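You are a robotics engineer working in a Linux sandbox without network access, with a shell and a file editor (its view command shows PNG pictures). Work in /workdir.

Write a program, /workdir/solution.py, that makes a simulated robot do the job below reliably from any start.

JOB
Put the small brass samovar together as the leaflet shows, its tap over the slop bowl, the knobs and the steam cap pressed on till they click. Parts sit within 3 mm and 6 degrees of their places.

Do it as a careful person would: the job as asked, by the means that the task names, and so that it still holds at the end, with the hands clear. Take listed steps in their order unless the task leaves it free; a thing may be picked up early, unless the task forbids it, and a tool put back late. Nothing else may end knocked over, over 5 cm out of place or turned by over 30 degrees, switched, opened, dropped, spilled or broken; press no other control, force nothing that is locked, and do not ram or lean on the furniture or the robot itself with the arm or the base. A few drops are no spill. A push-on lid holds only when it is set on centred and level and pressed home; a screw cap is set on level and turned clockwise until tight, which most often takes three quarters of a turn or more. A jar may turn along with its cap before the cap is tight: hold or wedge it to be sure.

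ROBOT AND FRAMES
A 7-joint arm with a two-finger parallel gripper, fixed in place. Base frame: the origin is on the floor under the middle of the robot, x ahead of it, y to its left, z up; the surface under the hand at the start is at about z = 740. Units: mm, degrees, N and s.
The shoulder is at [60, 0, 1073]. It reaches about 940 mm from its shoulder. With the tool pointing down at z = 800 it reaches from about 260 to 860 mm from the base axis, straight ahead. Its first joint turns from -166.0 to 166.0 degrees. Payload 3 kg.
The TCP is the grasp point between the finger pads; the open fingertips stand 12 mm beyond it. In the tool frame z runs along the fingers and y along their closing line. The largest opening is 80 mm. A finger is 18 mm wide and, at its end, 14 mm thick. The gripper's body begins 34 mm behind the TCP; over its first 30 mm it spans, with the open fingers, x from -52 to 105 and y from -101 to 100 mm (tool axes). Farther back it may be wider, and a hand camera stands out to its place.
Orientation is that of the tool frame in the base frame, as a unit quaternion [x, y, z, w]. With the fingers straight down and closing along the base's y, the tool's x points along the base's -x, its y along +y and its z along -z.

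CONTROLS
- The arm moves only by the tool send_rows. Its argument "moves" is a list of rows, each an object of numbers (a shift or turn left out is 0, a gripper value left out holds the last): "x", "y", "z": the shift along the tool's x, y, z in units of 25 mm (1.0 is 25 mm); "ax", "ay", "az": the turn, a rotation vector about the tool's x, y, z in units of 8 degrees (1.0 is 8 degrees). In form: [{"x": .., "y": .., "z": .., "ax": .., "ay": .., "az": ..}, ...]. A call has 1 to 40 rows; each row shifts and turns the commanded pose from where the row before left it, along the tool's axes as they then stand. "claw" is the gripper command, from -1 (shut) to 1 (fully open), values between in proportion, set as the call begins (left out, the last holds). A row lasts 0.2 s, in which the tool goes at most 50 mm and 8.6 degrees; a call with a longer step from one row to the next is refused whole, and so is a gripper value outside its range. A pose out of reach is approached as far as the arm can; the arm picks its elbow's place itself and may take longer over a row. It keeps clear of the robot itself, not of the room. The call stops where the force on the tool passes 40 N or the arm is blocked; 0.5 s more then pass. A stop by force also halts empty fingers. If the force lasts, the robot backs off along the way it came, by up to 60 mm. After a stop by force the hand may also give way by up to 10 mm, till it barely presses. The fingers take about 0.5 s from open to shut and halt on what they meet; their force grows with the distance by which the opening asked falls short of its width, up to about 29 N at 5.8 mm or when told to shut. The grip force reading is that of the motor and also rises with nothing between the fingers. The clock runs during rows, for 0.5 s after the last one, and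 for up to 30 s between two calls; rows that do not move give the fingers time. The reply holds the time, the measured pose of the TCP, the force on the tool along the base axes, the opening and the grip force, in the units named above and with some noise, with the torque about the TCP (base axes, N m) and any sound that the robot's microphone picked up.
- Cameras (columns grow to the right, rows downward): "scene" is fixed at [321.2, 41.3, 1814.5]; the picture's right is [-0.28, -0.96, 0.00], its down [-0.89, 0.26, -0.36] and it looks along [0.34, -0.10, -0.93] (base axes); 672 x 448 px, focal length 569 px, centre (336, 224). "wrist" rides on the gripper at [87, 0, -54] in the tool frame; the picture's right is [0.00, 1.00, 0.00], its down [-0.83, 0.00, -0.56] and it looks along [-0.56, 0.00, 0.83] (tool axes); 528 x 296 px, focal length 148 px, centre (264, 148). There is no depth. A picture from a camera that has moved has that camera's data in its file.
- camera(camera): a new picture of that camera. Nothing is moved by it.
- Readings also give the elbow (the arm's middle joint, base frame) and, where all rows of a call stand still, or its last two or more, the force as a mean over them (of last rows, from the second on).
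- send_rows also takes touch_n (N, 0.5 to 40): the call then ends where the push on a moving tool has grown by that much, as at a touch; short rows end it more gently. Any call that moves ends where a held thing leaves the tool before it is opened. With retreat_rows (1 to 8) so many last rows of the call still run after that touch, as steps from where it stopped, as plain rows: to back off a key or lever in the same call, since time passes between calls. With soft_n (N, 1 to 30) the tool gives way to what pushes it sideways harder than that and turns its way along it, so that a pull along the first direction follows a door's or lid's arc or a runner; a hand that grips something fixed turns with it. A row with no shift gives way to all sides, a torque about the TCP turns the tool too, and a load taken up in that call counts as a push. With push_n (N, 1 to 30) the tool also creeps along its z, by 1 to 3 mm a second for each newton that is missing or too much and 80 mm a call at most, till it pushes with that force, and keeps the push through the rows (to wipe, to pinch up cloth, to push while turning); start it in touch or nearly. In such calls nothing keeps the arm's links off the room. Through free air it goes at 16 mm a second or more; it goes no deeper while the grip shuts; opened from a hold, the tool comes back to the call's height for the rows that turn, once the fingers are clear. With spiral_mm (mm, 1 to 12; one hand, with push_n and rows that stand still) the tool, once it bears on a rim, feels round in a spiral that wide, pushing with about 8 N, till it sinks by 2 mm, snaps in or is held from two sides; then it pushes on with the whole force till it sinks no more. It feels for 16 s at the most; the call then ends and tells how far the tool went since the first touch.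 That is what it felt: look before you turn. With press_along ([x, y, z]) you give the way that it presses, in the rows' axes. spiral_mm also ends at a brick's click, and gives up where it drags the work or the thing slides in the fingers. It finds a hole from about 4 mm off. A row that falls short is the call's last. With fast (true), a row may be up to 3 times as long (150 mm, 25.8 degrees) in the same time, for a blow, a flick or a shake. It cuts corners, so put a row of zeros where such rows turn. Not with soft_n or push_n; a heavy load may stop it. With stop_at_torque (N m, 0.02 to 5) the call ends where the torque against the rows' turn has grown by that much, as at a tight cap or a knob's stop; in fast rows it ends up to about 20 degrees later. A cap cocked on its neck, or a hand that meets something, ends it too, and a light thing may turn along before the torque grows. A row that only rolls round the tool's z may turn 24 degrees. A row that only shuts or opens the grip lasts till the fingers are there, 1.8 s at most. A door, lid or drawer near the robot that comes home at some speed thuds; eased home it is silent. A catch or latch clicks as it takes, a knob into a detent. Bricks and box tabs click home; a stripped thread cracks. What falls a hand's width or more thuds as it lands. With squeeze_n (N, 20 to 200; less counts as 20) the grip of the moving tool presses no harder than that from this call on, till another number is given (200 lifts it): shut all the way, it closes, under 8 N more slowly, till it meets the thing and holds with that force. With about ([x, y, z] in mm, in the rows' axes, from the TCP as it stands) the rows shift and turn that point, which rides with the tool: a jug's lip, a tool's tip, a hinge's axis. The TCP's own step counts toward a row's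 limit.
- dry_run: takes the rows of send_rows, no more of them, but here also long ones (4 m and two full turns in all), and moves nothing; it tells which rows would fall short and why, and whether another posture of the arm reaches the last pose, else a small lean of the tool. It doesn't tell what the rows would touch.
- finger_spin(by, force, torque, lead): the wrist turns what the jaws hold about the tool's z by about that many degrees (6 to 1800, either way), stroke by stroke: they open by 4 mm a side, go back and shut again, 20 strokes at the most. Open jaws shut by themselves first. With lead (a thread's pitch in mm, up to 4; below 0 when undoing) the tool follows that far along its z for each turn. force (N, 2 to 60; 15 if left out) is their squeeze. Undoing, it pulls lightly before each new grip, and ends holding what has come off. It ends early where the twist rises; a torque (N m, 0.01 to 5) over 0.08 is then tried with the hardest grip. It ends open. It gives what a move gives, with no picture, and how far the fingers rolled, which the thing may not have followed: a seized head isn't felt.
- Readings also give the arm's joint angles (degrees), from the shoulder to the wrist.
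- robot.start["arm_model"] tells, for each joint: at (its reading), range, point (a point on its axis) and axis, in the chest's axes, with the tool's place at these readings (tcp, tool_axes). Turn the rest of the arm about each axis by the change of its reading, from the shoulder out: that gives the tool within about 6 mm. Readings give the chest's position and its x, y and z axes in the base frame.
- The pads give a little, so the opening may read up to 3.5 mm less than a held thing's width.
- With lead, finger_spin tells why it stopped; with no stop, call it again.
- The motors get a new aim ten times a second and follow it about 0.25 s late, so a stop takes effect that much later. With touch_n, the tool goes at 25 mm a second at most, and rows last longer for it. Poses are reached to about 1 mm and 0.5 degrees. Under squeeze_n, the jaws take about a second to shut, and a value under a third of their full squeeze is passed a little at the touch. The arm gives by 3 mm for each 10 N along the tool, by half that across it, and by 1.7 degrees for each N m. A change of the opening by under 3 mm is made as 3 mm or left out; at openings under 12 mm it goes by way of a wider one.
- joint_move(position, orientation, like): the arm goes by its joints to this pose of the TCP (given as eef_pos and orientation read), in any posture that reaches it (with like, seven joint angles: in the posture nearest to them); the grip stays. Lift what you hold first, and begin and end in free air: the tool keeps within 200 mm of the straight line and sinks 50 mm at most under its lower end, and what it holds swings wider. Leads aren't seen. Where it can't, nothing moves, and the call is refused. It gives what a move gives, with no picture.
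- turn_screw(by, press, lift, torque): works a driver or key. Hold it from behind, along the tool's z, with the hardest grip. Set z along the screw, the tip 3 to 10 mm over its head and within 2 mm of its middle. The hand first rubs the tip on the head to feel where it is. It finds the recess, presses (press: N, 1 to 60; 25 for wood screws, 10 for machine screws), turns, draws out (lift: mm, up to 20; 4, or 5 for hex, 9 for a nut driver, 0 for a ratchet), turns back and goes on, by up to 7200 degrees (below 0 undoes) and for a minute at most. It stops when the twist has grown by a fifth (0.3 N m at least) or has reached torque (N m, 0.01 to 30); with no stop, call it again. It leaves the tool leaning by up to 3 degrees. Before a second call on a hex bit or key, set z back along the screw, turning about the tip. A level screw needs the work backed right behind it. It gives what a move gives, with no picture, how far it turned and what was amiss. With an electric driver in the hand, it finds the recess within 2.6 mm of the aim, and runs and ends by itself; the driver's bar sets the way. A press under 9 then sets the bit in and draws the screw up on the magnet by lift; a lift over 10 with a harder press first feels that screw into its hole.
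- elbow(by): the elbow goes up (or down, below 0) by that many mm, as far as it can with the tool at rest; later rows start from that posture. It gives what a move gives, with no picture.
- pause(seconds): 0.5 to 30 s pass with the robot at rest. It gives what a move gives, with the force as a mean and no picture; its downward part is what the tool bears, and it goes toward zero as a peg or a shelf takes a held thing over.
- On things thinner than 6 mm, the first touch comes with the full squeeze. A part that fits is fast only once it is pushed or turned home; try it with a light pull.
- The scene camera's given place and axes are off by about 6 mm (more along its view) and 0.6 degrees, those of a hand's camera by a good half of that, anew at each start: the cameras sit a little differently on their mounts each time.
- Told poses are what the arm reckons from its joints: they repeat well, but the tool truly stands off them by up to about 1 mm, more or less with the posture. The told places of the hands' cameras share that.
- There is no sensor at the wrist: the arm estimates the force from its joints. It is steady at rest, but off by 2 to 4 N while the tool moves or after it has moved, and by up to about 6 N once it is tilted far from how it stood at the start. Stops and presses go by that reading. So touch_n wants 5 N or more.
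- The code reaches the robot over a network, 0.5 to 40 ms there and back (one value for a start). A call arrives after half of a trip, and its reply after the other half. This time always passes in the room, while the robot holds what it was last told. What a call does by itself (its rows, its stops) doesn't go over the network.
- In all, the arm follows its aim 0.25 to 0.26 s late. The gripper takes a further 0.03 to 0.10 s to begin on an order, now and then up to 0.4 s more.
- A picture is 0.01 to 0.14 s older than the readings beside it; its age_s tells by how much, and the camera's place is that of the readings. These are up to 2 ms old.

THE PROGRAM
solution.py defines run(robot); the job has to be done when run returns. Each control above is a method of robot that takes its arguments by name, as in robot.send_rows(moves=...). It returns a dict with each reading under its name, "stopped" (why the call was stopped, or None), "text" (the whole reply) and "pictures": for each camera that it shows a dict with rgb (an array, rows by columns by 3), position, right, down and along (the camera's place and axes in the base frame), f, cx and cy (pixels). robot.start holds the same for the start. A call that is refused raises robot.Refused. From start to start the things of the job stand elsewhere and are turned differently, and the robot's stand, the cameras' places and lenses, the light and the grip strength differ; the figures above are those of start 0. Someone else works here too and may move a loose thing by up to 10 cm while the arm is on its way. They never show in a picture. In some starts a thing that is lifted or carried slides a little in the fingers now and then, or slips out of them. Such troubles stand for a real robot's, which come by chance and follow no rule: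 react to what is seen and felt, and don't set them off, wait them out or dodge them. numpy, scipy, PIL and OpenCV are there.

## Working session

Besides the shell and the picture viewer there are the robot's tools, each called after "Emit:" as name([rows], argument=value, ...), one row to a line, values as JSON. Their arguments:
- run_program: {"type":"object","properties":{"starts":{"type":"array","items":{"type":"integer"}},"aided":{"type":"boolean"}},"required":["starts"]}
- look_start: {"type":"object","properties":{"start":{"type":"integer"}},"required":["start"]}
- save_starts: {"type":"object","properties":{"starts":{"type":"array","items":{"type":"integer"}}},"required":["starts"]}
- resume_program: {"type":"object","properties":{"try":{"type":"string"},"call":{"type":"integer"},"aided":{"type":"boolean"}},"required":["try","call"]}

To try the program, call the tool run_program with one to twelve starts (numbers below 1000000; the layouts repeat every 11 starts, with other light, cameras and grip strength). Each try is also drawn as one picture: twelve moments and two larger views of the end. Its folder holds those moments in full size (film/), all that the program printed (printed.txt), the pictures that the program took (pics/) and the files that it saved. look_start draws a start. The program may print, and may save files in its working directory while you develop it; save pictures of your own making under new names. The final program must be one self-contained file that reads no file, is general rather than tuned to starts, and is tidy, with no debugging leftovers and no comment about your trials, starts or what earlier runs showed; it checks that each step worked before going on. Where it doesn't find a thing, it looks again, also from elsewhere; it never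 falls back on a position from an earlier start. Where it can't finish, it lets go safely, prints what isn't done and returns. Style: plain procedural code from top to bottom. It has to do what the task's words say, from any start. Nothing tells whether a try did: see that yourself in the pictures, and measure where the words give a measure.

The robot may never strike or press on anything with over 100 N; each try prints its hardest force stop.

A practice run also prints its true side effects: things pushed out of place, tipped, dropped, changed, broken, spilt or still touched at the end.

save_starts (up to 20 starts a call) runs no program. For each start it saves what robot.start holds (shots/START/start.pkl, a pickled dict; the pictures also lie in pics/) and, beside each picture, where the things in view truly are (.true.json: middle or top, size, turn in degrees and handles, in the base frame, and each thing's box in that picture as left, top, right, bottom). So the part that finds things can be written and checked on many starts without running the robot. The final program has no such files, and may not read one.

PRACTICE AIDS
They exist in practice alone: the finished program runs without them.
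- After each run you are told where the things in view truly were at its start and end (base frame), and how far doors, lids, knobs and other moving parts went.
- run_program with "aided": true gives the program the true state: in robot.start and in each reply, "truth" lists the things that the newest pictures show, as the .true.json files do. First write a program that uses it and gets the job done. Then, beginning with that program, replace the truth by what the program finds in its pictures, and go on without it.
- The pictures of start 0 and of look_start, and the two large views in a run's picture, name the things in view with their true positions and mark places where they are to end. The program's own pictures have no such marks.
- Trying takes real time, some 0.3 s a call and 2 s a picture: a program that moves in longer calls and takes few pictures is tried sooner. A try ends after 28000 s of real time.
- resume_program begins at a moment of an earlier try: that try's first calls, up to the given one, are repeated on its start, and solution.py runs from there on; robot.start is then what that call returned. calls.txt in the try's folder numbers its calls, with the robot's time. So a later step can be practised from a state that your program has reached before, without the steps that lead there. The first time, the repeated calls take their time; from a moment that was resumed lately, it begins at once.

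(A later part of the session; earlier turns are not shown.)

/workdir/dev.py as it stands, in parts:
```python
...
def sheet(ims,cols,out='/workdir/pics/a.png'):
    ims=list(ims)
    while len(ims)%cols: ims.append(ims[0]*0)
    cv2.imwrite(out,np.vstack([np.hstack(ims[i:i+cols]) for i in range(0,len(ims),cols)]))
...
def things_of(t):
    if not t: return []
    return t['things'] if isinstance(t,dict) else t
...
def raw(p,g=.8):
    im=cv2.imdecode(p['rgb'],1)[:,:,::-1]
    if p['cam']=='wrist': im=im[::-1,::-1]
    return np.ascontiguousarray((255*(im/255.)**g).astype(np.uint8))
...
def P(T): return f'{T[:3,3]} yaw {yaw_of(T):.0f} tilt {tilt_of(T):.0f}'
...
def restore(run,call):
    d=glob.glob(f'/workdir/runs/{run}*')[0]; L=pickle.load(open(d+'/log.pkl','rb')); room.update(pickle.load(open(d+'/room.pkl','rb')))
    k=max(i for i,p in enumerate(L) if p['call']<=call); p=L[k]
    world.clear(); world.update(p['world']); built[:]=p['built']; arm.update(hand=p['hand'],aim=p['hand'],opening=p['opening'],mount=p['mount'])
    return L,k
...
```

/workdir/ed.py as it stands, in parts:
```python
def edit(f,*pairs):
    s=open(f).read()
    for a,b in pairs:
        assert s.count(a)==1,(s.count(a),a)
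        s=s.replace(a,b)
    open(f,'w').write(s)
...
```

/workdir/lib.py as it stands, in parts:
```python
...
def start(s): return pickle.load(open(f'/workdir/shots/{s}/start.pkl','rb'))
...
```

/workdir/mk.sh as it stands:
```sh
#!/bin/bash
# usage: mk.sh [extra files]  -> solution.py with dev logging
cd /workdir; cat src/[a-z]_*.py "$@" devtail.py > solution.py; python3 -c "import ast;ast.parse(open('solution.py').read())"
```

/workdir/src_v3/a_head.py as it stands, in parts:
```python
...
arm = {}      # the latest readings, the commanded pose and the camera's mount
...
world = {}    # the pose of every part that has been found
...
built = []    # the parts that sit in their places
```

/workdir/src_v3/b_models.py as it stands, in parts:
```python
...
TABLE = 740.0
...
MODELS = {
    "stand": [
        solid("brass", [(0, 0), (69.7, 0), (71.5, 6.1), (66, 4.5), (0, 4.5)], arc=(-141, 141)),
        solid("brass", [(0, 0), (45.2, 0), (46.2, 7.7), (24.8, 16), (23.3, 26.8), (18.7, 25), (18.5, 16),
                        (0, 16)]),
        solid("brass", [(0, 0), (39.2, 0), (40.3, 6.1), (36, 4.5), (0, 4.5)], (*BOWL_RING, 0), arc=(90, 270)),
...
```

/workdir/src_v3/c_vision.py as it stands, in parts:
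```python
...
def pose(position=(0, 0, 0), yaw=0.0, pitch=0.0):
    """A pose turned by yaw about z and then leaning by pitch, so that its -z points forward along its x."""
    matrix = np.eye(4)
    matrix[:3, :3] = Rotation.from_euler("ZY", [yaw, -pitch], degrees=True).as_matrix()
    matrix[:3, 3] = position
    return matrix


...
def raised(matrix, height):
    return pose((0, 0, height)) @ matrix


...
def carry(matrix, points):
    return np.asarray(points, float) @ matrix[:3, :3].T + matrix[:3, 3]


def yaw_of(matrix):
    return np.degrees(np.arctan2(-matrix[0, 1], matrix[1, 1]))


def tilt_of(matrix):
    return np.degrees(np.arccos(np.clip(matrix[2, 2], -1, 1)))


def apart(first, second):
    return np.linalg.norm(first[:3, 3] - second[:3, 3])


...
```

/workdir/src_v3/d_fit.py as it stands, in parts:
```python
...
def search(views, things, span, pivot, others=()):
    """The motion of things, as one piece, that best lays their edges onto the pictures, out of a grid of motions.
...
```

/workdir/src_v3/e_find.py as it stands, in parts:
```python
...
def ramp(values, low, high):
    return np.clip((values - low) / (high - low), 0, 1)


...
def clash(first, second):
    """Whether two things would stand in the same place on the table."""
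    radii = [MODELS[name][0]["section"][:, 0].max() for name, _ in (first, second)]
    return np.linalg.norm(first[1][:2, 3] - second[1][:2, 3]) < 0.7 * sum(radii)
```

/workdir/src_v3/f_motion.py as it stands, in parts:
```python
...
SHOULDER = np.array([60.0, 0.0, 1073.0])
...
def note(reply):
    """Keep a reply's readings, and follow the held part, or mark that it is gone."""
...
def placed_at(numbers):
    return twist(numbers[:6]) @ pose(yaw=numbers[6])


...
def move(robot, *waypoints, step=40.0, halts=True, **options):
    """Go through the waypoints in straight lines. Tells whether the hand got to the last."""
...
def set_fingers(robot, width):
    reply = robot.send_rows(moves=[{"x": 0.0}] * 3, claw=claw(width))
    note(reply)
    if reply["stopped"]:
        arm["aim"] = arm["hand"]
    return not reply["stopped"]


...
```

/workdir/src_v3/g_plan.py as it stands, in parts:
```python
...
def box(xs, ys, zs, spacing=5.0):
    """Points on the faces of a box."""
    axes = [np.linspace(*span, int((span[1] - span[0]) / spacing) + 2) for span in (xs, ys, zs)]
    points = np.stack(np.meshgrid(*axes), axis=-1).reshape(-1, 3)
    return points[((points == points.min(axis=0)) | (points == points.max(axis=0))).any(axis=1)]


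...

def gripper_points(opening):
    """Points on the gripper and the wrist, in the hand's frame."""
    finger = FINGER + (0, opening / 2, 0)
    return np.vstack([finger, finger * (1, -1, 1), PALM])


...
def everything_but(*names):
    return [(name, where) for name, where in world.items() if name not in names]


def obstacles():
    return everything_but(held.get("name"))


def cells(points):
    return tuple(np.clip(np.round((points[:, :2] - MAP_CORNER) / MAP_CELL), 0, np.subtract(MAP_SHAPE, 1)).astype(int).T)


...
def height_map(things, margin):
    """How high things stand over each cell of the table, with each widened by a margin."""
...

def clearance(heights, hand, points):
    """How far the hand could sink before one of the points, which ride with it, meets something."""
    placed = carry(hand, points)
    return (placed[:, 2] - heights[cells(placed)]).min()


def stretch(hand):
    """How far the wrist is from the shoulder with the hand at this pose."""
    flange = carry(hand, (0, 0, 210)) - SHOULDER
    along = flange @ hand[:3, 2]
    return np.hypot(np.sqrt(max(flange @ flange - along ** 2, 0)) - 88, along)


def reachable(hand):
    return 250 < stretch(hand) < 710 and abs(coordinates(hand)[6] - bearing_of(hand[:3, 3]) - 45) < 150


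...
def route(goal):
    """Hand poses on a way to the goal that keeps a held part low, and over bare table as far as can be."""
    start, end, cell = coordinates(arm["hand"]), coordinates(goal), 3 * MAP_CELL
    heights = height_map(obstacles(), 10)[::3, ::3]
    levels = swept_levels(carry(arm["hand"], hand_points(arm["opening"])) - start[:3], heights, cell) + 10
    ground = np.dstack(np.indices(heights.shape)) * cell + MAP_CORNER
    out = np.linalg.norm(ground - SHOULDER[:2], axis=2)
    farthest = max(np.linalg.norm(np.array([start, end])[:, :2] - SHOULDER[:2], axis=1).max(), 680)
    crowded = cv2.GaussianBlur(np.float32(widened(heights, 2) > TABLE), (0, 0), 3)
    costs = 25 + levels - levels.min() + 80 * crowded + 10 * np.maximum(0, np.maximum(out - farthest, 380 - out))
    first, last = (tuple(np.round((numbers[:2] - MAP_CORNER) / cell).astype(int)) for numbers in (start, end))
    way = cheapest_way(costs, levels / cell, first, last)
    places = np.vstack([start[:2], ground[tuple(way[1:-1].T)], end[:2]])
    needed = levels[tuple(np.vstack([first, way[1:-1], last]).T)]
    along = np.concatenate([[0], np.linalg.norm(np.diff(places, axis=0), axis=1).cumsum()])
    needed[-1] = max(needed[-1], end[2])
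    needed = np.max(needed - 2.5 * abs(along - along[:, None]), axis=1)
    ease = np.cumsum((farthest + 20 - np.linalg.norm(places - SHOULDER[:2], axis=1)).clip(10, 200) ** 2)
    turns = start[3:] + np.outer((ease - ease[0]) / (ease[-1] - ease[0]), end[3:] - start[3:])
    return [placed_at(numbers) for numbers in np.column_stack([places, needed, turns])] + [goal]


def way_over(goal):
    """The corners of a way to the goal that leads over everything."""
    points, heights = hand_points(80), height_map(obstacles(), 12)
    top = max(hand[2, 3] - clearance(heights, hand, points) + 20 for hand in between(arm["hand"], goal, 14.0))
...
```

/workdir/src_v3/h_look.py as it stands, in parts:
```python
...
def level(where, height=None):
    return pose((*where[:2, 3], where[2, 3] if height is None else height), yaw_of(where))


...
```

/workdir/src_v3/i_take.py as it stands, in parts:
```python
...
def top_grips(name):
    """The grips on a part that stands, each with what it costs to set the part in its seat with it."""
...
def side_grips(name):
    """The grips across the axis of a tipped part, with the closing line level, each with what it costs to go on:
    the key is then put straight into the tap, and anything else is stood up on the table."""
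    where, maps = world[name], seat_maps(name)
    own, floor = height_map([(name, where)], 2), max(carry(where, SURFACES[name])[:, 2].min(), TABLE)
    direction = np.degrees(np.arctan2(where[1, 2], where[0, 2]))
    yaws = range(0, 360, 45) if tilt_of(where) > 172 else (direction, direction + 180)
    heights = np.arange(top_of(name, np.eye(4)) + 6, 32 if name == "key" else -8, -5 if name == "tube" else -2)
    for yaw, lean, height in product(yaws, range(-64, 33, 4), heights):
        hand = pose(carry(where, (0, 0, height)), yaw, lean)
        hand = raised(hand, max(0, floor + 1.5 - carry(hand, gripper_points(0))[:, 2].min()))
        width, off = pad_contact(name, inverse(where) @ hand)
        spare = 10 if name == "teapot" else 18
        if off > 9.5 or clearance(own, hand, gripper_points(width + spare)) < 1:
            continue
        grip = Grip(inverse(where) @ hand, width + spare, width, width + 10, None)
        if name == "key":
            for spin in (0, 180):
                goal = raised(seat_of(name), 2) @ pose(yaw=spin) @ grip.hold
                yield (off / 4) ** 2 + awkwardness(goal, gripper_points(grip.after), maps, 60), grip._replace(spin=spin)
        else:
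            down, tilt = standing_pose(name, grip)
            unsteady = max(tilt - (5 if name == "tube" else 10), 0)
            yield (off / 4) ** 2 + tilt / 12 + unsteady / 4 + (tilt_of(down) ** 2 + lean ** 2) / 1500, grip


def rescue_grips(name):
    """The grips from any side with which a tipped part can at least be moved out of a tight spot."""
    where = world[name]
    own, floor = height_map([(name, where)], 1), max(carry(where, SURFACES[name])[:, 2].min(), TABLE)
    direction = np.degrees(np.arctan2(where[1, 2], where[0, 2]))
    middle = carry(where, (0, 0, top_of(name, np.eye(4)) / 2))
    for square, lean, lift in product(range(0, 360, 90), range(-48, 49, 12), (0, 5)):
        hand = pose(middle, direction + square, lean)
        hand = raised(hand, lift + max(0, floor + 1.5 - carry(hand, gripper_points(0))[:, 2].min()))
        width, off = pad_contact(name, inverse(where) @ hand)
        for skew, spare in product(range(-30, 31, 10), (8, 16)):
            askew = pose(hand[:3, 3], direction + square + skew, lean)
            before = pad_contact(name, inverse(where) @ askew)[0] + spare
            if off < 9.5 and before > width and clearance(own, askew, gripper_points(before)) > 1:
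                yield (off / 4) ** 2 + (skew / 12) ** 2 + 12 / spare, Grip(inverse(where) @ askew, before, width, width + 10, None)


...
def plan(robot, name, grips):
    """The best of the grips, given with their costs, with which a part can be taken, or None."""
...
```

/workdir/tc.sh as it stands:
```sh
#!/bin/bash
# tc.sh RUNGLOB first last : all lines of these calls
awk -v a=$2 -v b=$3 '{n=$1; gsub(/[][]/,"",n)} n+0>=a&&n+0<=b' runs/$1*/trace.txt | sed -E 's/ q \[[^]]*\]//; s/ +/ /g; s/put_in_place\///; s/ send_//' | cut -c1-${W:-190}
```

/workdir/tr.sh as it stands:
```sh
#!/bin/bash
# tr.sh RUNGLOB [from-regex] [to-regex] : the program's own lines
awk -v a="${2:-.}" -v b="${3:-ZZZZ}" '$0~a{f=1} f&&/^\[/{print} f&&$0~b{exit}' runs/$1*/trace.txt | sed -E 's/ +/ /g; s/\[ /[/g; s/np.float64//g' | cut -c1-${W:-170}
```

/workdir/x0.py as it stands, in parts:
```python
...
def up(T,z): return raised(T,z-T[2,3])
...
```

```bash
cd /workdir; cat > e1.py <<'E'
from ed import *
f='src/g_plan.py'
edit(f,('''def gripper_points(opening):''','''FOREARM = np.vstack([box((-260, 52), (-58, 58), (-56, 56), 16), box((-150, 52), (58, 132), (-56, 56), 12)])


def unit(vector):
    return vector / np.linalg.norm(vector)


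def forearm_points(hand):
    """Points on the forearm, which bulges to the left at the wrist, for a hand pose with the elbow up."""
    flange = carry(hand, (0, 0, 207))
    wrist = flange - 88 * unit(flange - SHOULDER)
    for _ in range(3):
        span, out = np.clip(np.linalg.norm(wrist - SHOULDER), 100, 719), unit(wrist - SHOULDER)
        left = unit(np.array([-out[1], out[0], 0]))
        dip = np.arccos((span ** 2 + 393 ** 2 - 327 ** 2) / (2 * 393 * span)) + np.radians(12)
        along = out * np.cos(dip) + np.cross(left, out) * np.sin(dip)
        side = unit(np.cross(hand[:3, 2], along))
        side *= np.sign(side @ left)
        wrist = flange - 88 * np.cross(side, hand[:3, 2])
    return wrist + FOREARM @ np.array([along, side, np.cross(along, side)])


def gripper_points(opening):'''),
('''def clearance(heights, hand, points):
    """How far the hand could sink before one of the points, which ride with it, meets something."""
    placed = carry(hand, points)
    return (placed[:, 2] - heights[cells(placed)]).min()
''','''def headroom(heights, points):
    """How far these points could sink before one of them meets something."""
    return (points[:, 2] - heights[cells(points)]).min()


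def clearance(heights, hand, points):
    """How far the hand could sink before the forearm or one of the points that ride with the hand meets something."""
    return min(headroom(heights, carry(hand, points)), headroom(heights, forearm_points(hand)))
'''),
('''    placed = carry(hand, points)
    tight, wide = (heights[cells(placed)] for heights in maps)
    if (placed[:, 2] - tight).min() < 0.5:
        return np.inf
    crowding = ramp(-(placed[:, 2] - wide)[wide > TABLE].min(initial=8), -8, 4)
''','''    placed = carry(hand, points)
    if headroom(maps[0], placed) < 0.5:
        return np.inf
    wide, forearm = maps[1][cells(placed)], forearm_points(hand)
    if headroom(maps[1], forearm) < 0:
        return np.inf
    crowding = ramp(-(placed[:, 2] - wide)[wide > TABLE].min(initial=8), -8, 4) + ramp(-headroom(maps[1], forearm), -30, 0)
'''),
('''    heights = height_map(obstacles(), 10)[::3, ::3]
''','''    fine = height_map(obstacles(), 10)
    heights = fine[::3, ::3]
'''),
('''    along = np.concatenate([[0], np.linalg.norm(np.diff(places, axis=0), axis=1).cumsum()])
    needed[-1] = max(needed[-1], end[2])
    needed = np.max(needed - 2.5 * abs(along - along[:, None]), axis=1)
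    ease = np.cumsum((farthest + 20 - np.linalg.norm(places - SHOULDER[:2], axis=1)).clip(10, 200) ** 2)
    turns = start[3:] + np.outer((ease - ease[0]) / (ease[-1] - ease[0]), end[3:] - start[3:])
''','''    ease = np.cumsum((farthest + 20 - np.linalg.norm(places - SHOULDER[:2], axis=1)).clip(10, 200) ** 2)
    turns = start[3:] + np.outer((ease - ease[0]) / (ease[-1] - ease[0]), end[3:] - start[3:])
    needed += [max(0, 30 - headroom(fine, forearm_points(placed_at(numbers))))
               for numbers in np.column_stack([places, needed, turns])]
    needed[-1] = max(needed[-1], end[2])
    along = np.concatenate([[0], np.linalg.norm(np.diff(places, axis=0), axis=1).cumsum()])
    needed = np.max(needed - 2.5 * abs(along - along[:, None]), axis=1)
'''))
edit('src/i_take.py',('''clearance(own, hand, gripper_points(width + spare)) < 1''','''headroom(own, carry(hand, gripper_points(width + spare))) < 1'''),
('''clearance(own, askew, gripper_points(before)) > 1''','''headroom(own, carry(askew, gripper_points(before))) > 1'''))
E
python3 e1.py; cat > t25.py <<'E'
exec(open('dev.py').read())
L,k=restore('026_start3',161)
n='ring'; in_reach=lambda r,g: True
t0=time.time(); G=list(top_grips(n)); print(len(G),sum(c<np.inf for c,g in G),time.time()-t0); g=plan(None,n,G)
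maps=[height_map(everything_but(n), m) for m in (4,14)]
for c,g in G:
    H=world[n]@g.hold
    if reachable(H): print('%.1f'%c,P(H),'stretch %.0f'%stretch(H),'hand %.1f'%headroom(maps[0],carry(H,gripper_points(g.before))),'arm %.0f %.0f'%(headroom(maps[0],forearm_points(H)),headroom(maps[1],forearm_points(H))))
E
python3 t25.py
```

```text
408 408 0.2507643699645996
plan ring 0 []
4.1 [ 893.15 -232.73  765.82] yaw -30 tilt 28 stretch 710 hand 10.1 arm -51 -69
4.1 [ 893.15 -232.73  765.82] yaw -15 tilt 28 stretch 708 hand 10.1 arm -47 -47
4.4 [ 893.15 -232.73  765.95] yaw -0 tilt 32 stretch 704 hand 2.5 arm -18 -22
4.4 [ 893.15 -232.73  765.95] yaw -30 tilt 32 stretch 704 hand -7.4 arm -45 -61
4.4 [ 893.15 -232.73  765.95] yaw -15 tilt 32 stretch 701 hand 2.5 arm -48 -59
5.5 [ 893.15 -232.73  766.  ] yaw -0 tilt 38 stretch 697 hand -8.7 arm -9 -17
5.5 [ 893.15 -232.73  766.  ] yaw 15 tilt 38 stretch 704 hand -20.7 arm 45 28
5.5 [ 893.15 -232.73  766.  ] yaw -45 tilt 38 stretch 703 hand -46.3 arm -46 -58
5.5 [ 893.15 -232.73  766.  ] yaw -30 tilt 38 stretch 696 hand -31.1 arm -46 -53
5.5 [ 893.15 -232.73  766.  ] yaw -15 tilt 38 stretch 695 hand -8.7 arm -44 -61
6.0 [ 893.15 -232.73  765.88] yaw -0 tilt 44 stretch 692 hand -19.7 arm 46 35
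6.0 [ 893.15 -232.73  765.88] yaw 15 tilt 44 stretch 699 hand -31.8 arm 47 37
6.0 [ 893.15 -232.73  765.88] yaw -45 tilt 44 stretch 698 hand -66.6 arm -6 -10
6.0 [ 893.15 -232.73  765.88] yaw -30 tilt 44 stretch 692 hand -57.9 arm 2 -5
6.0 [ 893.15 -232.73  765.88] yaw -15 tilt 44 stretch 691 hand -19.7 arm -33 -33
6.7 [ 893.15 -232.73  765.61] yaw -0 tilt 50 stretch 690 hand -30.4 arm 34 32
6.7 [ 893.15 -232.73  765.61] yaw 15 tilt 50 stretch 695 hand -42.5 arm 55 45
6.7 [ 893.15 -232.73  765.61] yaw -60 tilt 50 stretch 709 hand -87.6 arm -68 -90
6.7 [ 893.15 -232.73  765.61] yaw -45 tilt 50 stretch 695 hand -87.6 arm -11 -13
6.7 [ 893.15 -232.73  765.61] yaw -30 tilt 50 stretch 690 hand -69.2 arm -15 -20
6.7 [ 893.15 -232.73  765.61] yaw -15 tilt 50 stretch 691 hand -30.4 arm -73 -81
5.6 [ 893.15 -232.73  765.95] yaw 150 tilt 32 stretch 704 hand -7.4 arm -45 -61
5.6 [ 893.15 -232.73  765.95] yaw 165 tilt 32 stretch 701 hand 11.0 arm -48 -59
6.2 [ 893.15 -232.73  765.98] yaw 135 tilt 40 stretch 701 hand -53.0 arm 1 -57
6.2 [ 893.15 -232.73  765.98] yaw 150 tilt 40 stretch 695 hand -43.2 arm -15 -21
6.2 [ 893.15 -232.73  765.98] yaw 165 tilt 40 stretch 693 hand 11.0 arm -49 -79
```

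```bash
cd /workdir; cat > t29.py <<'E'
exec(open('dev.py').read())
def say(*a): pass
in_reach=lambda r,g: True
for s in (1,2,3,5,6,7):
    d=f'026_start{s}'; out=[]
    for l in open(f'runs/{d}/trace.txt'):
        m=re.match(r'\[(\d+)\] plan (.*) \d+ .*yaw (\S+) tilt (\d+)',l)
        if not m or m[2] in [o[0] for o in out]: continue
        call,n=int(m[1]),m[2]
        L=globals().get('_L') if globals().get('_d')==d else restore(d,call)[0]; _L,_d=L,d
        p=next(p for p in L if p['call']>call); world.clear(); world.update(p['world']); built[:]=p['built']
        g=plan(None,n,top_grips(n)); H=g and world[n]@g.hold
        out.append((n,f'{m[3]}/{m[4]}', g and f'{yaw_of(H):.0f}/{tilt_of(H):.0f}'))
        if n in('ring','lid') and s in (1,3,5):
            T=world[n]; print(s,n,T[:2,3].round(),'stand',world['stand'][:2,3].round())
            for dx in (100,75,50,25,0,-50):
                row=''
                for dy in range(100,-101,-25):
                    world[n]=pose((dx,dy,0))@T
                    if any(clash((n,world[n]),o) or apart(level(o[1],0),level(world[n],0))<60+MODELS[o[0]][0]['section'][:,0].max() for o in everything_but(n)) or np.hypot(dx,dy)>104: row+='   .'; continue
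                    g=plan(None,n,top_grips(n)); row+='%4s'%('%.0f'%tilt_of(g.hold) if g else 'X')
                print('   ',row,' r %.0f'%np.hypot(*(T[:2,3]+(dx,0))))
    print(s,[o for o in out if o[1].replace('-0/','0/')!=(o[2] or '').replace('-0/','0/')])
E
python3 t29.py
```

```text
1 ring [ 837. -194.] stand [828.  21.]
       .   .   .   X   X   X   .   .   .  r 957
       .   .   X   X   X   X   X   .   .  r 932
       .   X   X  32  32  24   .   .   .  r 908
       .   X  24  24  16  20   .   .   .  r 883
       .  24  12  12   8   8   .   .   .  r 859
       .  12   0   0   0   0   0   .   .  r 810
1 lid [ 844. -345.] stand [828.  21.]
       .   .   .   X   X   X   .   .   .  r 1005
       .   .   X   X   X   X   X   .   .  r 982
       .   X   X   X   X   X   X   X   .  r 959
      24  28  28  32   X   X   X   X   X  r 935
      16  20  20  24  28  32  40   X   X  r 912
       .   0   0   .   .   .   .   .   .  r 866
1 []
2 []
3 ring [ 845. -158.] stand [787.  10.]
       .   .   .   X   X   X   .   .   .  r 958
       .   .   X   X   X   X   X   .   .  r 933
       .   X   X   X  32   X  32   X   .  r 909
       .   .   X   X  32  20  24  24   .  r 884
       .   .   .  32  16  16   8  12   .  r 860
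       .   .   .   .   4   0   0   0   .  r 810
3 [('ring', '135/8', '60/16')]
5 ring [ 826. -171.] stand [730.   5.]
       .   .   .   X   X   X   .   .   .  r 942
       .   .   X  32   X  32   X   .   .  r 918
       .   X  28  24  28  24  24   .   .  r 893
       X   X  20  20  16  16   .   .   .  r 868
       .  12  16  12  12   8   8   .   .  r 844
       .   .  20  16   8   8   8   0   .  r 795
5 lid [ 858. -336.] stand [730.   5.]
       .   .   .   X   X   X   .   .   .  r 1015
       .   .   X   X   X   X   X   .   .  r 992
       .   X   X   X   X   X   X   X   .  r 968
       X   X  32  40   X   X   X   X   X  r 945
      20  24  24  28  28  40   X   X   X  r 921
       .   4   8  12  12  16  20  24   .  r 875
5 [('ring', '-0/4', '60/12')]
6 [('ring', '60/0', '75/8')]
7 [('ring', '-15/8', '45/8')]
```

```bash
cd /workdir; for s in 5 6; do W=150 ./tr.sh 026_start$s 'plan body' 'plan tube'| grep -vE '  fit |in sight'; done; grep -E "guide (body|lid)|placed (lid|key|body|teapot)" runs/026_start[57]/trace.txt | cut -c6-130
```

```text
[81] plan body 243 [('0.04', '[783.9 198.4 831. ] yaw -5 tilt 0', 0, 73.8)]
[83] fit body match 0.36 loose 0.49 [-0.2 0.1 1. 0.1 -0.1 0.1]
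[83] sight body [783.4 198.8 740. ] yaw -20 tilt 0 match 0.36 shape 0.69 err [-0. 0.7 0. ] 0.2
[85] fit body match 0.31 loose 0.43 [-0.1 -0.1 0.9 0.1 -0.1 -0. ]
[85] sight body [783.5 199.1 740. ] yaw -20 tilt 0 match 0.31 shape 0.85 err [0.1 1. 0. ] 0.3
[89] gripped body 75.1 match 0.27 [-1.3 -0.3 -0.7 0.1 -0.2 0.1] err [0.2 0.4 0. ] -0.7
[92] held body [-0.2 1.4] across 1.1 match 0.29 [-0.1 1.6 0.3] 0.34
[92] stack [-0.4 -0.4 -0.3] match 0.56
[92] guide collar [1.4 0.3 0. ] match 0.43 err [1.9 1. 0. ]
[94] lowered (0, 0) [0. -1.3 0.5] 1.1
[98] fit body match 0.33 loose 0.45 [-0.3 -0.2 0.8 -0.1 0. 0. ]
[98] placed body [0.4 -0.7 0. ] match 0.33 err [-0.1 0.3 0. ] -0.4
[98] plan key 14 [('0.02', '[515.4 -41.1 789. ] yaw 10 tilt 0', 0, 26.7)]
[100] fit key match 0.55 loose 0.56 [-0.7 0.2 0.2 0.3 1.1 -0. ]
[100] sight key [514.1 -40.7 746. ] yaw -174 tilt 0 match 0.55 shape 0.53 err [1.1 0.3 0. ] 180.0
[100] plan key 21 [('0.01', '[514.1 -40.7 789. ] yaw 6 tilt 0', 180, 26.7)]
[102] fit key match 0.50 loose 0.53 [-0.4 0.3 0.5 0.4 0.9 0.5]
[102] sight key [514.1 -40.3 746. ] yaw -174 tilt 0 match 0.50 shape 0.54 err [1.1 0.7 0. ] -179.6
[104] fit key match 0.47 loose 0.52 [0.6 0.1 1.5 0.2 0.7 -0.8]
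[104] sight key [514.2 -40.6 746. ] yaw -174 tilt 0 match 0.47 shape 0.54 err [1.2 0.4 0. ] -179.6
[108] gripped key 26.5 match 0.52 [-0.1 0.2 -0.7 0. 0. -0.3] err [1.8 0.8 0. ] -179.7
[111] held key [-0.1 0.1] across 0.0 match 0.34 [-1.1 0.7 -1.4] 0.37
[111] stack [-0.6 -0.3 -0. ] match 0.39
[111] guide body [-0.6 0.5 0.6] match 0.29 err [-0.7 0.9 0. ] 0.3
[113] lowered (0, 0) [0.8 -0.4 0. ] 0.7
[117] fit key match 0.54 loose 0.52 [0.7 1.5 0.6 2. -0.2 -0.5]
[117] placed key [0.7 -0.7 0. ] match 0.54 err [1. -0.2 0. ] -180.0
[117] plan tube 117 [('2.00', '[750.4 438.6 869.6] yaw 30 tilt 12', 330, 37.8)]
[82] plan body 207 [('0.38', '[810.8 230.3 831. ] yaw 10 tilt 0', 0, 73.8)]
[84] fit body match 0.25 loose 0.33 [-1.8 0.5 -0.4 0.3 1. -0.4]
[84] sight body [811.1 229.5 740. ] yaw 10 tilt 0 match 0.25 shape 0.73 err [-0.5 -0.1 0. ] 0.4
[86] fit body match 0.26 loose 0.30 [-1.2 -0.2 -0.5 -0.1 0.7 -0.2]
[86] sight body [811.2 229.4 740. ] yaw 10 tilt 0 match 0.26 shape 0.88 err [-0.5 -0.1 0. ] -0.0
[90] gripped body 73.9 match 0.31 [-0.6 0.2 0. 0. 0.1 -0.1] err [-0.5 -0. 0. ] -0.1
[94] held body [-0.7 -0.3] across 0.6 match 0.26 [-0.2 -0.2 0.5] 0.29
[94] stack [-1. -0.2 0.1] match 0.33
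[94] guide collar [2. 0.9 0. ] match 0.22 err [1.9 -0.1 0. ]
[96] lowered (0, 0) [1. -0.4 -0.1] -3.8
[100] fit body match 0.30 loose 0.35 [-0.7 -0.2 -0.6 0. 0.6 -0. ]
[100] placed body [0.7 -0.5 0. ] match 0.30 err [-0.5 0. 0. ] -0.1
[100] plan key 16 [('0.25', '[528.8 17.9 789. ] yaw 60 tilt 0', 0, 26.7)]
[102] fit key match 0.21 loose 0.25 [-0.2 0.6 0.2 1.3 0.3 1.5]
[102] sight key [532.4 16. 746. ] yaw 117 tilt 0 match 0.21 shape 0.48 err [6.4 -1. 0. ] 140.5
[102] plan key 32 [('0.32', '[532.4 16. 789. ] yaw -63 tilt 0', 180, 26.7)]
[104] fit key match 0.36 loose 0.38 [0.3 -0.1 0.1 0.6 -0.2 0. ]
[104] sight key [526. 17.2 746. ] yaw 152 tilt 0 match 0.36 shape 0.51 err [-0. 0.2 0. ] 176.1
[104] plan key 31 [('0.07', '[526. 17.2 789. ] yaw -28 tilt 0', 180, 26.7)]
[106] fit key match 0.32 loose 0.38 [-2.4 0.9 0.6 1.7 3. 0.9]
[106] sight key [524.3 17.2 746. ] yaw 152 tilt 0 match 0.32 shape 0.53 err [-1.7 0.2 0. ] 176.1
[108] fit key match 0.29 loose 0.35 [-2.6 0.5 1. 1.7 3.8 2.2]
[108] sight key [524.5 17.1 746. ] yaw 152 tilt 0 match 0.29 shape 0.53 err [-1.5 0.1 0. ] 176.2
[112] gripped key 26.6 match 0.30 [1.3 0. 0. 0.2 -0.1 -0. ] err [-0.3 0. 0. ] 176.3
[115] held key [-0.7 0.5] across 0.1 match 0.25 [-1.9 1.1 -1.3] 0.29
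[115] stack [-0.8 0.1 -0.2] match 0.28
[115] guide body [-0.5 0.6 0.1] match 0.25 err [-1. 0.6 0. ] 0.0
[117] lowered (0, 0) [0.1 0.6 -0.2] 3.1
[121] fit key match 0.41 loose 0.45 [-0.4 0.2 0.8 0.1 1.3 -0.4]
[121] placed key [0.4 0.3 0. ] match 0.41 err [-0.6 -0.1 0. ] 176.0
[121] plan tube 45 [('4.67', '[833.7 392.7 870.8] yaw 30 tilt 28', 330, 37.8)]
026_start5/trace.txt:[98] placed body [ 0.4 -0.7  0. ] match 0.33 err [-0.1  0.3  0. ] -0.4
026_start5/trace.txt:[111] guide body [-0.6  0.5  0.6] match 0.29 err [-0.7  0.9  0. ] 0.3
026_start5/trace.txt:[117] placed key [ 0.7 -0.7  0. ] match 0.54 err [ 1.  -0.2  0. ] -180.0
026_start5/trace.txt:[129] guide body [ 0.2  0.  -0.1] match 0.33 err [0.5 0.9 0. ] 0.2
026_start5/trace.txt:[146] guide body [-1.3 -0.5  0.1] match 0.26 err [0.2 0.4 0. ] 0.3
026_start5/trace.txt:[171] placed lid [0.3 2.  0. ] match 0.42 err [1.1 0.7 0. ] -1.4
026_start5/trace.txt:[185] guide lid [-1.1 -0.1  0.7] match 0.39 err [-0.   0.7  0. ] -0.7
026_start5/trace.txt:[211] guide lid [ 1.6 -0.   1.2] match 0.45 err [ 0.3 -0.2 -0. ] 0.4
026_start5/trace.txt:[215] guide lid [-2.7 -0.7 -0.1] match 0.46 err [-0.1  0.3 -0. ] -0.7
026_start5/trace.txt:[219] guide lid [ 3.1 -0.1  0.3] match 0.41 err [-0.2  0.1 -0. ] -0.2
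026_start5/trace.txt:[223] guide lid [ 0.4 -0.   0.1] match 0.42 err [ 0.2  0.  -0. ] -0.1
026_start5/trace.txt:[227] guide lid [-0.4 -0.6 -0.1] match 0.40 err [-0.2 -0.5 -0. ] -0.2
026_start5/trace.txt:[251] guide lid [-3.1  1.5 -0.1] match 0.40 err [ 1.2 -0.2 -0. ] 1.3
026_start5/trace.txt:[255] guide lid [ 1.1  0.4 -0.7] match 0.37 err [ 1.3  0.2 -0. ] 0.7
026_start5/trace.txt:[307] placed teapot [ 1.  -1.5  0. ] match 0.33 err [ 0.5 -1.4  0. ] 0.1
026_start7/trace.txt:[108] placed body [-1.1 -0.6  0. ] match 0.39 err [-0.6  0.4  0. ] 0.0
026_start7/trace.txt:[121] guide body [0.3 0.2 0.2] match 0.32 err [-0.4  0.7  0. ] 0.3
026_start7/trace.txt:[127] placed key [0.  0.2 0. ] match 0.46 err [0.4 0.5 0. ] 179.3
026_start7/trace.txt:[139] guide body [-0.1 -0.  -0.4] match 0.43 err [-0.5  0.6  0. ] -0.1
026_start7/trace.txt:[158] guide body [-0.2 -0.1  0.4] match 0.35 err [-0.6  0.5  0. ] 0.3
026_start7/trace.txt:[182] placed lid [ 0.6 -0.6  0. ] match 0.29 err [0.3 0.  0. ] -1.1
026_start7/trace.txt:[196] guide lid [-0.2  0.8  0.3] match 0.29 err [-0.1  0.7  0. ] -0.7
026_start7/trace.txt:[227] guide lid [-1.  -1.8 -2. ] match 0.38 err [ 0.4 -0.3 -0. ] 0.2
026_start7/trace.txt:[254] guide lid [-0.3  0.1 -0.5] match 0.37 err [ 0.   0.8 -0. ] -0.3
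026_start7/trace.txt:[306] placed teapot [0.2 0.8 0. ] match 0.33 err [-0.7 -0.   0. ] 0.7
```

```bash
cd /workdir; cat > hist.py <<'E'
import pickle,sys,glob
# hist.py RUN regex : changes of the true poses
import re
L=pickle.load(open(glob.glob('runs/'+sys.argv[1]+'*')[0]+'/log.pkl','rb')); last={}
for p in L:
    t=p['truth']; t=(t['things'] if isinstance(t,dict) else t) or []
    for x in t:
        if re.search(sys.argv[2],x['name']):
            v=(*x['centre'],x['yaw'],x['tilt']); o=last.get(x['name'])
            if o is None or max(abs(a-b) for a,b in zip(v,o))>1: print(p['call'],x['name'],v,p['tag']); last[x['name']]=v
E
python3 hist.py 026_start5 'tap key|samovar body|brass lid|stand' | tail -22;  W=150 ./tr.sh 026_start5 'plan knob' 'plan crown'| grep -vE '  fit |in sight|sight|stack'
```

```text
2 samovar stand (693.0, 6.0, 753.0, -92.0, 0) survey
2 samovar body (759.0, 207.0, 788.0, -110.0, 0) survey
2 tap key (513.0, -41.0, 772.0, -84.0, 0) survey
2 brass lid (856.0, -336.0, 753.0, -98.0, 0) survey
92 samovar body (704.0, 6.0, 869.0, -92.0, 0) install/put_in_place/set_in
98 samovar body (705.0, 5.0, 838.0, -92.0, 0) install/put_in_place
111 tap key (646.0, 7.0, 877.0, -93.0, 0) install/put_in_place/set_in
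117 tap key (646.0, 7.0, 842.0, -92.0, 0) install/put_in_place
135 samovar body (703.0, 5.0, 838.0, -92.0, 0) install/put_in_place
152 samovar body (703.0, 3.0, 838.0, -89.0, 0) install/put_in_place
152 tap key (645.0, 1.0, 842.0, -78.0, 0) install/put_in_place
165 brass lid (728.0, 4.0, 958.0, -93.0, 0) install/put_in_place/set_in
171 brass lid (729.0, 5.0, 903.0, -93.0, 0) install/put_in_place
199 brass lid (727.0, 5.0, 903.0, -93.0, 0) install/put_in_place
239 brass lid (727.0, 4.0, 903.0, -91.0, 0) install/put_in_place
307 brass lid (729.0, 4.0, 903.0, -90.0, 0) install/put_in_place
[199] plan knob 116 [('0.35', '[544. -229.5 759. ] yaw -30 tilt 0', 105, 17.3)]
[201] fit knob match 0.57 loose 0.58 [-0.1 0.2 0.4 0.5 -0.3 0. ]
[203] fit knob match 0.55 loose 0.56 [-0.5 0.4 0.9 -0.5 -0.9 0. ]
[207] gripped knob 17.4 match 0.34 [0.1 -0.1 -0.1 0.2 0.1 -0.2] err [2.1 -0.6 0. ]
[211] held knob [-0.6 0.4] across 0.0 match 0.32 [-0.7 0.5 -0.7] 0.34
[211] guide lid [1.6 -0. 1.2] match 0.45 err [0.3 -0.2 -0. ] 0.4
[213] SHORT (0, 0) [0.1 0.6 7.9] 2.0
[215] held knob [-0. -0.1] across 0.1 match 0.26 [0.1 -0.1 -1. ] 0.28
[215] guide lid [-2.7 -0.7 -0.1] match 0.46 err [-0.1 0.3 -0. ] -0.7
[217] SHORT (0, 0) [0. 0.8 7.9] 2.8
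[219] held knob [-0.1 -0.1] across 0.2 match 0.25 [-0.1 -0.1 -0.7] 0.26
[219] guide lid [3.1 -0.1 0.3] match 0.41 err [-0.2 0.1 -0. ] -0.2
[221] SHORT (1.3, 0) [1.3 0.9 7.8] 1.3
[223] held knob [-1.8 0.9] across 0.2 match 0.32 [-0.1 -0. -1.1] 0.31
[223] guide lid [0.4 -0. 0.1] match 0.42 err [0.2 0. -0. ] -0.1
[225] SHORT (-1.3, 0) [-0.4 0.4 7.9] 1.1
[227] held knob [-1.1 1. ] across 0.3 match 0.27 [-1.5 1.3 -2.8] 0.32
[227] guide lid [-0.4 -0.6 -0.1] match 0.40 err [-0.2 -0.5 -0. ] -0.2
[234] pressed True 13.6 [0.3 0.2 -0.1]
[235] lowered (0, 1.3) [0.3 1.5 -0.1] 3.2
[239] fit knob match 0.48 loose 0.52 [-0.4 0.4 0.7 0.1 -0.4 0. ]
[239] placed knob [-0.6 1.4 0. ] match 0.48 err [-0.2 0.5 0.5]
[239] plan second knob 248 [('0.59', '[478.7 -173.3 759. ] yaw -15 tilt 0', 285, 17.3)]
[241] fit second knob match 0.54 loose 0.57 [-0.1 0. 0.5 -0.2 -0.7 0. ]
[243] fit second knob match 0.48 loose 0.54 [-0.7 0.3 1.2 0. -0.9 0. ]
[247] gripped second knob 17.4 match 0.34 [0.5 0.2 0. 0.2 0. -0.3] err [2.4 -0.3 0. ]
[251] held second knob [0.5 -0.1] across 0.2 match 0.42 [-1. 1. -2.6] 0.50
[251] TILTED
[251] guide lid [-3.1 1.5 -0.1] match 0.40 err [1.2 -0.2 -0. ] 1.3
[253] SHORT (0, 0) [-0.1 0.3 9. ] -0.9
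[255] held second knob [0.2 -0.3] across 0.1 match 0.40 [0.4 -0.4 0.1] 0.39
[255] guide lid [1.1 0.4 -0.7] match 0.37 err [1.3 0.2 -0. ] 0.7
[262] pressed True 15.1 [0.1 -0.4 0.5]
[263] lowered (0, 0) [-0.3 0.2 0.7] 1.2
[267] fit second knob match 0.45 loose 0.53 [0.4 -0. 0.5 -0.2 -1.7 -0. ]
[267] placed second knob [-0.1 -0.2 0. ] match 0.45 err [0.9 -0.7 0.5]
[267] plan crown 27 [('0.25', '[647. -133.8 776. ] yaw 45 tilt 0', 315, 58)]
```

```bash
cd /workdir; W=190 ./tc.sh 026_start5 136 152 | grep -vE "picture| fit |sight" | sed 's/install\///'
```

```text
 [136] pick_up/travel {'claw': 0.4} t 247.9 [825.3, -172.0, 833.1] F [0.6, 1.2, -0.1] w 55.9 0.1 
 [138] pick_up t 249.8 [825.5, -171.0, 788.1] F [0.7, 1.3, 0.1] w 55.9 0.0 
 [140] pick_up t 250.8 [826.3, -170.1, 781.3] F [0.0, 0.9, 0.5] w 55.9 0.1 
 [141] pick_up {'touch_n': 9} t 252.3 [825.8, -170.3, 763.0] F [0.2, 0.5, 1.5] w 55.9 0.0 
 [142] pick_up/set_fingers {'claw': 1.0} t 258.2 [825.8, -170.2, 763.0] F [0.4, 0.5, 1.3] w 73.3 0.1 
[143] gripped ring 73.3 match 0.29 [ 0.8 0.4 0.5 -0.1 0. -0.1] err [1.5 0.2 0. ]
 [144] pick_up t 259.2 [825.3, -170.2, 771.0] F [-0.2, 0.3, -2.5] w 73.3 0.0 
 [145] set_in t 266.2 [729.4, 4.8, 922.5] F [0.8, 1.2, -1.2] w 73.6 0.1 
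[146] held ring [-0.6 0.7] across 0.3 match 0.31 [-0.9 1.2 0.8] 0.32
[146] stack [-1. -0.5 0.1] match 0.28
[146] guide body [-1.3 -0.5 0.1] match 0.26 err [0.2 0.4 0. ] 0.3
 [147] set_in/lower t 268.1 [728.1, 4.5, 910.4] F [0.5, 0.6, -0.8] w 73.6 0.1 
 [148] set_in/lower {'touch_n': 8} t 269.6 [727.8, 4.3, 901.9] F [0.9, -0.1, 2.5] w 72.8 0.1 
[148] lowered (0, 0) [-0.7 0.1 0.1] 2.5
 [149] let_go/set_fingers {'claw': 0.5} t 270.9 [728.0, 4.3, 901.4] F [0.0, 1.8, -0.6] w 60.1 0.0 
 [150] let_go t 272.1 [727.7, 4.3, 919.2] F [-0.9, 1.3, -0.8] w 60.1 0.1 
 [151] put_in_place {'claw': 1.0} t 273.4 [727.7, 4.2, 940.3] F [-1.4, -0.5, -0.2] w 80.1 0.0 
[152] placed ring [-0.8 0.1 0. ] match 0.37 err [0.4 0.6 0. ]
[152] plan lid 23 [('6.00', '[ 857.8 -336.3 769.8] yaw -25 tilt 28', 0, 48)]
```

```bash
cd /workdir; python3 - <<'E'
exec(open('dev.py').read())
L,k=restore('026_start5',146)
for p in L:
    if 117<=p['call']<=171: print(p['call'],P(p['hand']),[(x['name'][-4:],x['centre'],x['yaw'],x['tilt']) for x in things_of(p['truth']) if re.search('tap key|body',x['name'])])
sheet([cv2.resize(raw(p),None,fx=1.3,fy=1.3) for p in L if p['call'] in (129,135,146,152)],2)
E
```

```text
117 [646.4   7.4 912.6] yaw -1 tilt 0 [('body', [704.0, 5.0, 838.0], -92.0, 0), (' key', [646.0, 7.0, 842.0], -92.0, 0)]
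119 [751.2 438.1 945. ] yaw 30 tilt 12 [('body', [704.0, 5.0, 838.0], -92.0, 0)]
121 [751.4 438.  900.9] yaw 30 tilt 12 [('body', [704.0, 5.0, 838.0], -92.0, 0)]
125 [751.2 438.2 869.5] yaw 30 tilt 12 [('body', [704.0, 5.0, 838.0], -92.0, 0)]
129 [730.3   4.4 956.8] yaw -3 tilt 12 [('body', [704.0, 5.0, 838.0], -92.0, 0), (' key', [646.0, 7.0, 842.0], -92.0, 0)]
135 [729.1   3.9 975. ] yaw -3 tilt 12 [('body', [703.0, 5.0, 838.0], -92.0, 0), (' key', [645.0, 6.0, 842.0], -92.0, 0)]
137 [ 825.3 -172.   833.1] yaw 0 tilt 4 [('body', [703.0, 5.0, 838.0], -92.0, 0)]
139 [ 825.5 -171.   788.1] yaw 0 tilt 4 [('body', [703.0, 5.0, 838.0], -92.0, 0)]
143 [ 825.8 -170.2  763. ] yaw 0 tilt 4 [('body', [703.0, 5.0, 838.0], -92.0, 0)]
146 [729.4   4.8 922.5] yaw -2 tilt 4 [('body', [703.0, 5.0, 838.0], -92.0, 0), (' key', [645.0, 6.0, 842.0], -92.0, 0)]
152 [727.7   4.2 940.3] yaw -2 tilt 4 [('body', [703.0, 3.0, 838.0], -89.0, 0), (' key', [645.0, 1.0, 842.0], -78.0, 0)]
154 [ 857.3 -336.5  839.3] yaw -24 tilt 28 [('body', [703.0, 3.0, 838.0], -89.0, 0)]
156 [ 858.2 -336.1  793.8] yaw -32 tilt 28 [('body', [703.0, 3.0, 838.0], -89.0, 0)]
160 [ 858.4 -336.2  770.5] yaw -32 tilt 28 [('body', [703.0, 3.0, 838.0], -89.0, 0)]
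165 [729.8   3.6 974.9] yaw -28 tilt 28 [('body', [703.0, 3.0, 838.0], -89.0, 0)]
171 [731.2   4.8 961.7] yaw -28 tilt 28 [('body', [703.0, 3.0, 838.0], -89.0, 0)]
```

View /workdir/pics/a.png

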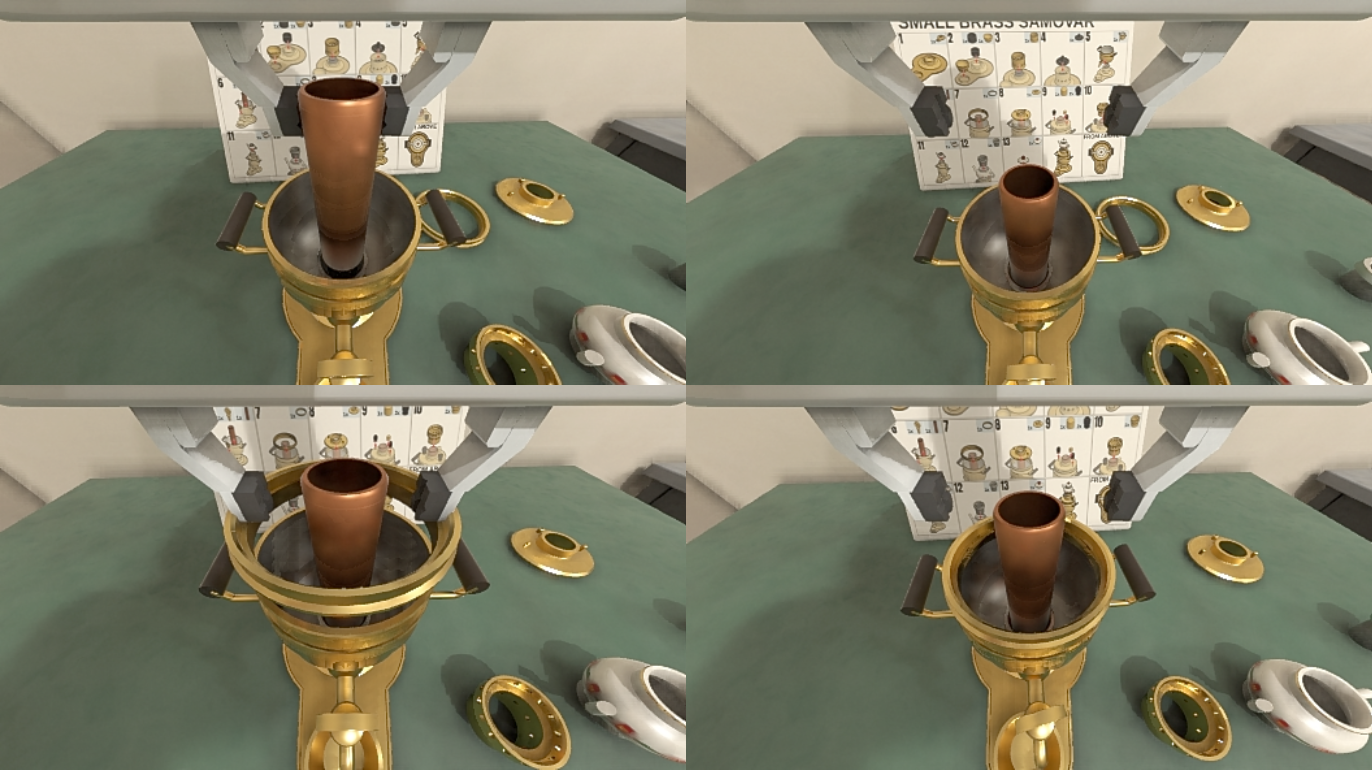

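```bash
cd /workdir; cat > x6.py <<'E'

def run(robot):
    arm["mount"] = np.eye(4)
    note(robot.start)
    arm["aim"] = arm["hand"]
    def show(tag):
        robot.camera(camera="wrist")
        say(tag, arm["hand"][:3, 3], arm["opening"], [(n[-4:], t['centre'], t['yaw'], t['tilt']) for n in ('samovar body', 'tap key', 'rim ring') for t in TRUTH.get(n, [])])
    show('start')
    H = arm["hand"].copy()
    def at(*p):
        T = H.copy(); T[:3, 3] = p; return T
    move(robot, at(728.1, 4.5, 915.4), at(728.1, 4.5, 910.4), step=4.0); show('a')
    move(robot, at(727.8, 4.3, 904), at(727.8, 4.3, 901.4), step=2.5, touch_n=8); show('b')
    set_fingers(robot, 60); show('c')
    move(robot, at(727.7, 4.3, 919.2), step=6.0); show('d')
    move(robot, at(727.7, 4.3, 940.3), step=12.0, claw=1.0); show('e')
E
./mk.sh x6.py; sed -n 144,147p runs/026_start5/calls.txt | cut -c1-150
```

```text
144 259.2 s send_rows
145 266.2 s send_rows
146 266.2 s camera
147 268.1 s send_rows
```

Emit:
resume_program(try="026_start5", call=145, aided=true)

```text
start 5: the program ran to its end; ended at 273 s after 11 calls; force stops 0; side effects: none; picture: runs/027_start5/film.png
truly, at the start (base frame, mm): samovar stand middle [693.0, 6.0, 753.0], turned -92.0 degrees; slop bowl middle [527.0, 55.0, 753.0], turned -68.0 degrees; ash cup middle [611.0, 184.0, 751.0], turned -119.0 degrees; draught collar middle [486.0, 268.0, 762.0], turned -78.0 degrees; fire grate middle [637.0, 361.0, 751.0], turned -92.0 degrees; samovar body middle [759.0, 207.0, 788.0], turned -110.0 degrees; fire tube middle [750.0, 437.0, 808.0], turned -88.0 degrees; tap key middle [513.0, -41.0, 772.0], turned -84.0 degrees; rim ring middle [825.0, -171.0, 748.0], turned -104.0 degrees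; brass lid middle [856.0, -336.0, 753.0], turned -98.0 degrees; samovar crown middle [644.0, -133.0, 760.0], turned -92.0 degrees; flowered teapot middle [649.0, -249.0, 768.0], turned -88.0 degrees; leaf sieve middle [709.0, -427.0, 760.0], turned -121.0 degrees; china lid middle [461.0, -360.0, 754.0], turned -64.0 degrees; lid knob middle [543.0, -229.0, 751.0], turned -88.0 degrees; lid knob middle [479.0, -174.0, 751.0], turned -106.0 degrees
truly, at the end (base frame, mm): samovar stand middle [693.0, 6.0, 753.0], turned -92.0 degrees; slop bowl middle [624.0, 9.0, 757.0], turned -101.0 degrees; samovar body middle [703.0, 4.0, 838.0], turned -90.0 degrees; fire tube middle [728.0, 3.0, 861.0], turned -118.0 degrees; tap key middle [644.0, 4.0, 842.0], turned -91.0 degrees; rim ring middle [728.0, 3.0, 887.0], turned -103.0 degrees; brass lid middle [856.0, -336.0, 753.0], turned -98.0 degrees; samovar crown middle [644.0, -133.0, 760.0], turned -92.0 degrees; flowered teapot middle [649.0, -249.0, 768.0], turned -88.0 degrees; leaf sieve middle [709.0, -427.0, 760.0], turned -121.0 degrees; china lid middle [461.0, -360.0, 754.0], turned -64.0 degrees; lid knob middle [543.0, -229.0, 751.0], turned -88.0 degrees; lid knob middle [479.0, -174.0, 751.0], turned -106.0 degrees; samovar leaflet middle [1034.0, 5.0, 873.0], turned -88.0 degrees
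```

```bash
cd /workdir; ./tr.sh 027
```

```text
[1] start [729.5 4.7 922.5] 73.6 [('body', [703.0, 5.0, 838.0], -92.0, 0), (' key', [645.0, 6.0, 842.0], -92.0, 0), ('ring', [729.0, 4.0, 908.0], -106.0, 0)]
[3] a [727.6 4.6 910. ] 73.6 [('body', [703.0, 5.0, 838.0], -92.0, 0), (' key', [645.0, 6.0, 842.0], -92.0, 0), ('ring', [727.0, 4.0, 895.0], -106.0, 0)]
[5] b [728.3 4.1 902.1] 73.6 [('body', [703.0, 4.0, 838.0], -92.0, 0), (' key', [644.0, 6.0, 842.0], -92.0, 0), ('ring', [728.0, 4.0, 888.0], -106.0, 0)]
[7] c [727. 4.4 901.7] 59.5 [('body', [703.0, 4.0, 838.0], -90.0, 0), (' key', [644.0, 4.0, 842.0], -91.0, 0), ('ring', [728.0, 3.0, 887.0], -103.0, 0)]
[9] d [727. 4.6 919.2] 59.5 [('body', [703.0, 4.0, 838.0], -90.0, 0), (' key', [644.0, 4.0, 842.0], -91.0, 0), ('ring', [728.0, 3.0, 887.0], -103.0, 0)]
[11] e [727.6 4.4 940.4] 79.6 [('body', [703.0, 4.0, 838.0], -90.0, 0), (' key', [644.0, 4.0, 842.0], -91.0, 0), ('ring', [728.0, 3.0, 887.0], -103.0, 0)]
[11] END built 0 pictures 6 cpu 0
```

```bash
cd /workdir; cat > x6.py <<'E'

def run(robot):
    arm["mount"] = np.eye(4)
    note(robot.start)
    arm["aim"] = arm["hand"]
    def state():
        robot.camera(camera="wrist")
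        return np.array([TRUTH[n][0]['yaw'] for n in ('samovar body', 'tap key', 'rim ring')] + TRUTH['rim ring'][0]['centre'] + TRUTH['samovar body'][0]['centre'][:2])
    H = arm["hand"].copy()
    def at(*p):
        T = H.copy(); T[:3, 3] = p; return T
    rng = np.random.default_rng(1)
    for k in range(20):
        v = k % 4
        x, y = 728.3 + rng.uniform(-1, 1), 4.3 + rng.uniform(-1, 1)
        s0 = state()
        move(robot, at(x, y, 915.4), at(x, y, 910.4), step=4.0)
        z = 903.5 if v == 2 else 901.4
        move(robot, at(x, y, 904), at(x, y, z), step=2.5, touch_n=8)
        s1 = state(); h1 = arm["hand"][:3, 3]; w = []
        if v == 1:
            for width in (76.5, 73, 69.5):
                set_fingers(robot, width); w.append(arm["opening"])
        if v == 3:
            set_fingers(robot, 70)
        set_fingers(robot, 60)
        s2 = state()
        say(v, np.array([x, y]), 'lower', (s1 - s0)[:3], 'release', s2 - s1, 'jump', arm["hand"][:3, 3] - h1, w)
        move(robot, at(*s2[3:5] + (0.4, 0.4), 902), step=2.5)
        set_fingers(robot, 80)
        s3 = state(); say('    regrip', (s3 - s2)[:3], arm["opening"])
        move(robot, raised(arm["aim"], 20), step=4.0)
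E
./mk.sh x6.py
```

```text
(no output)
```

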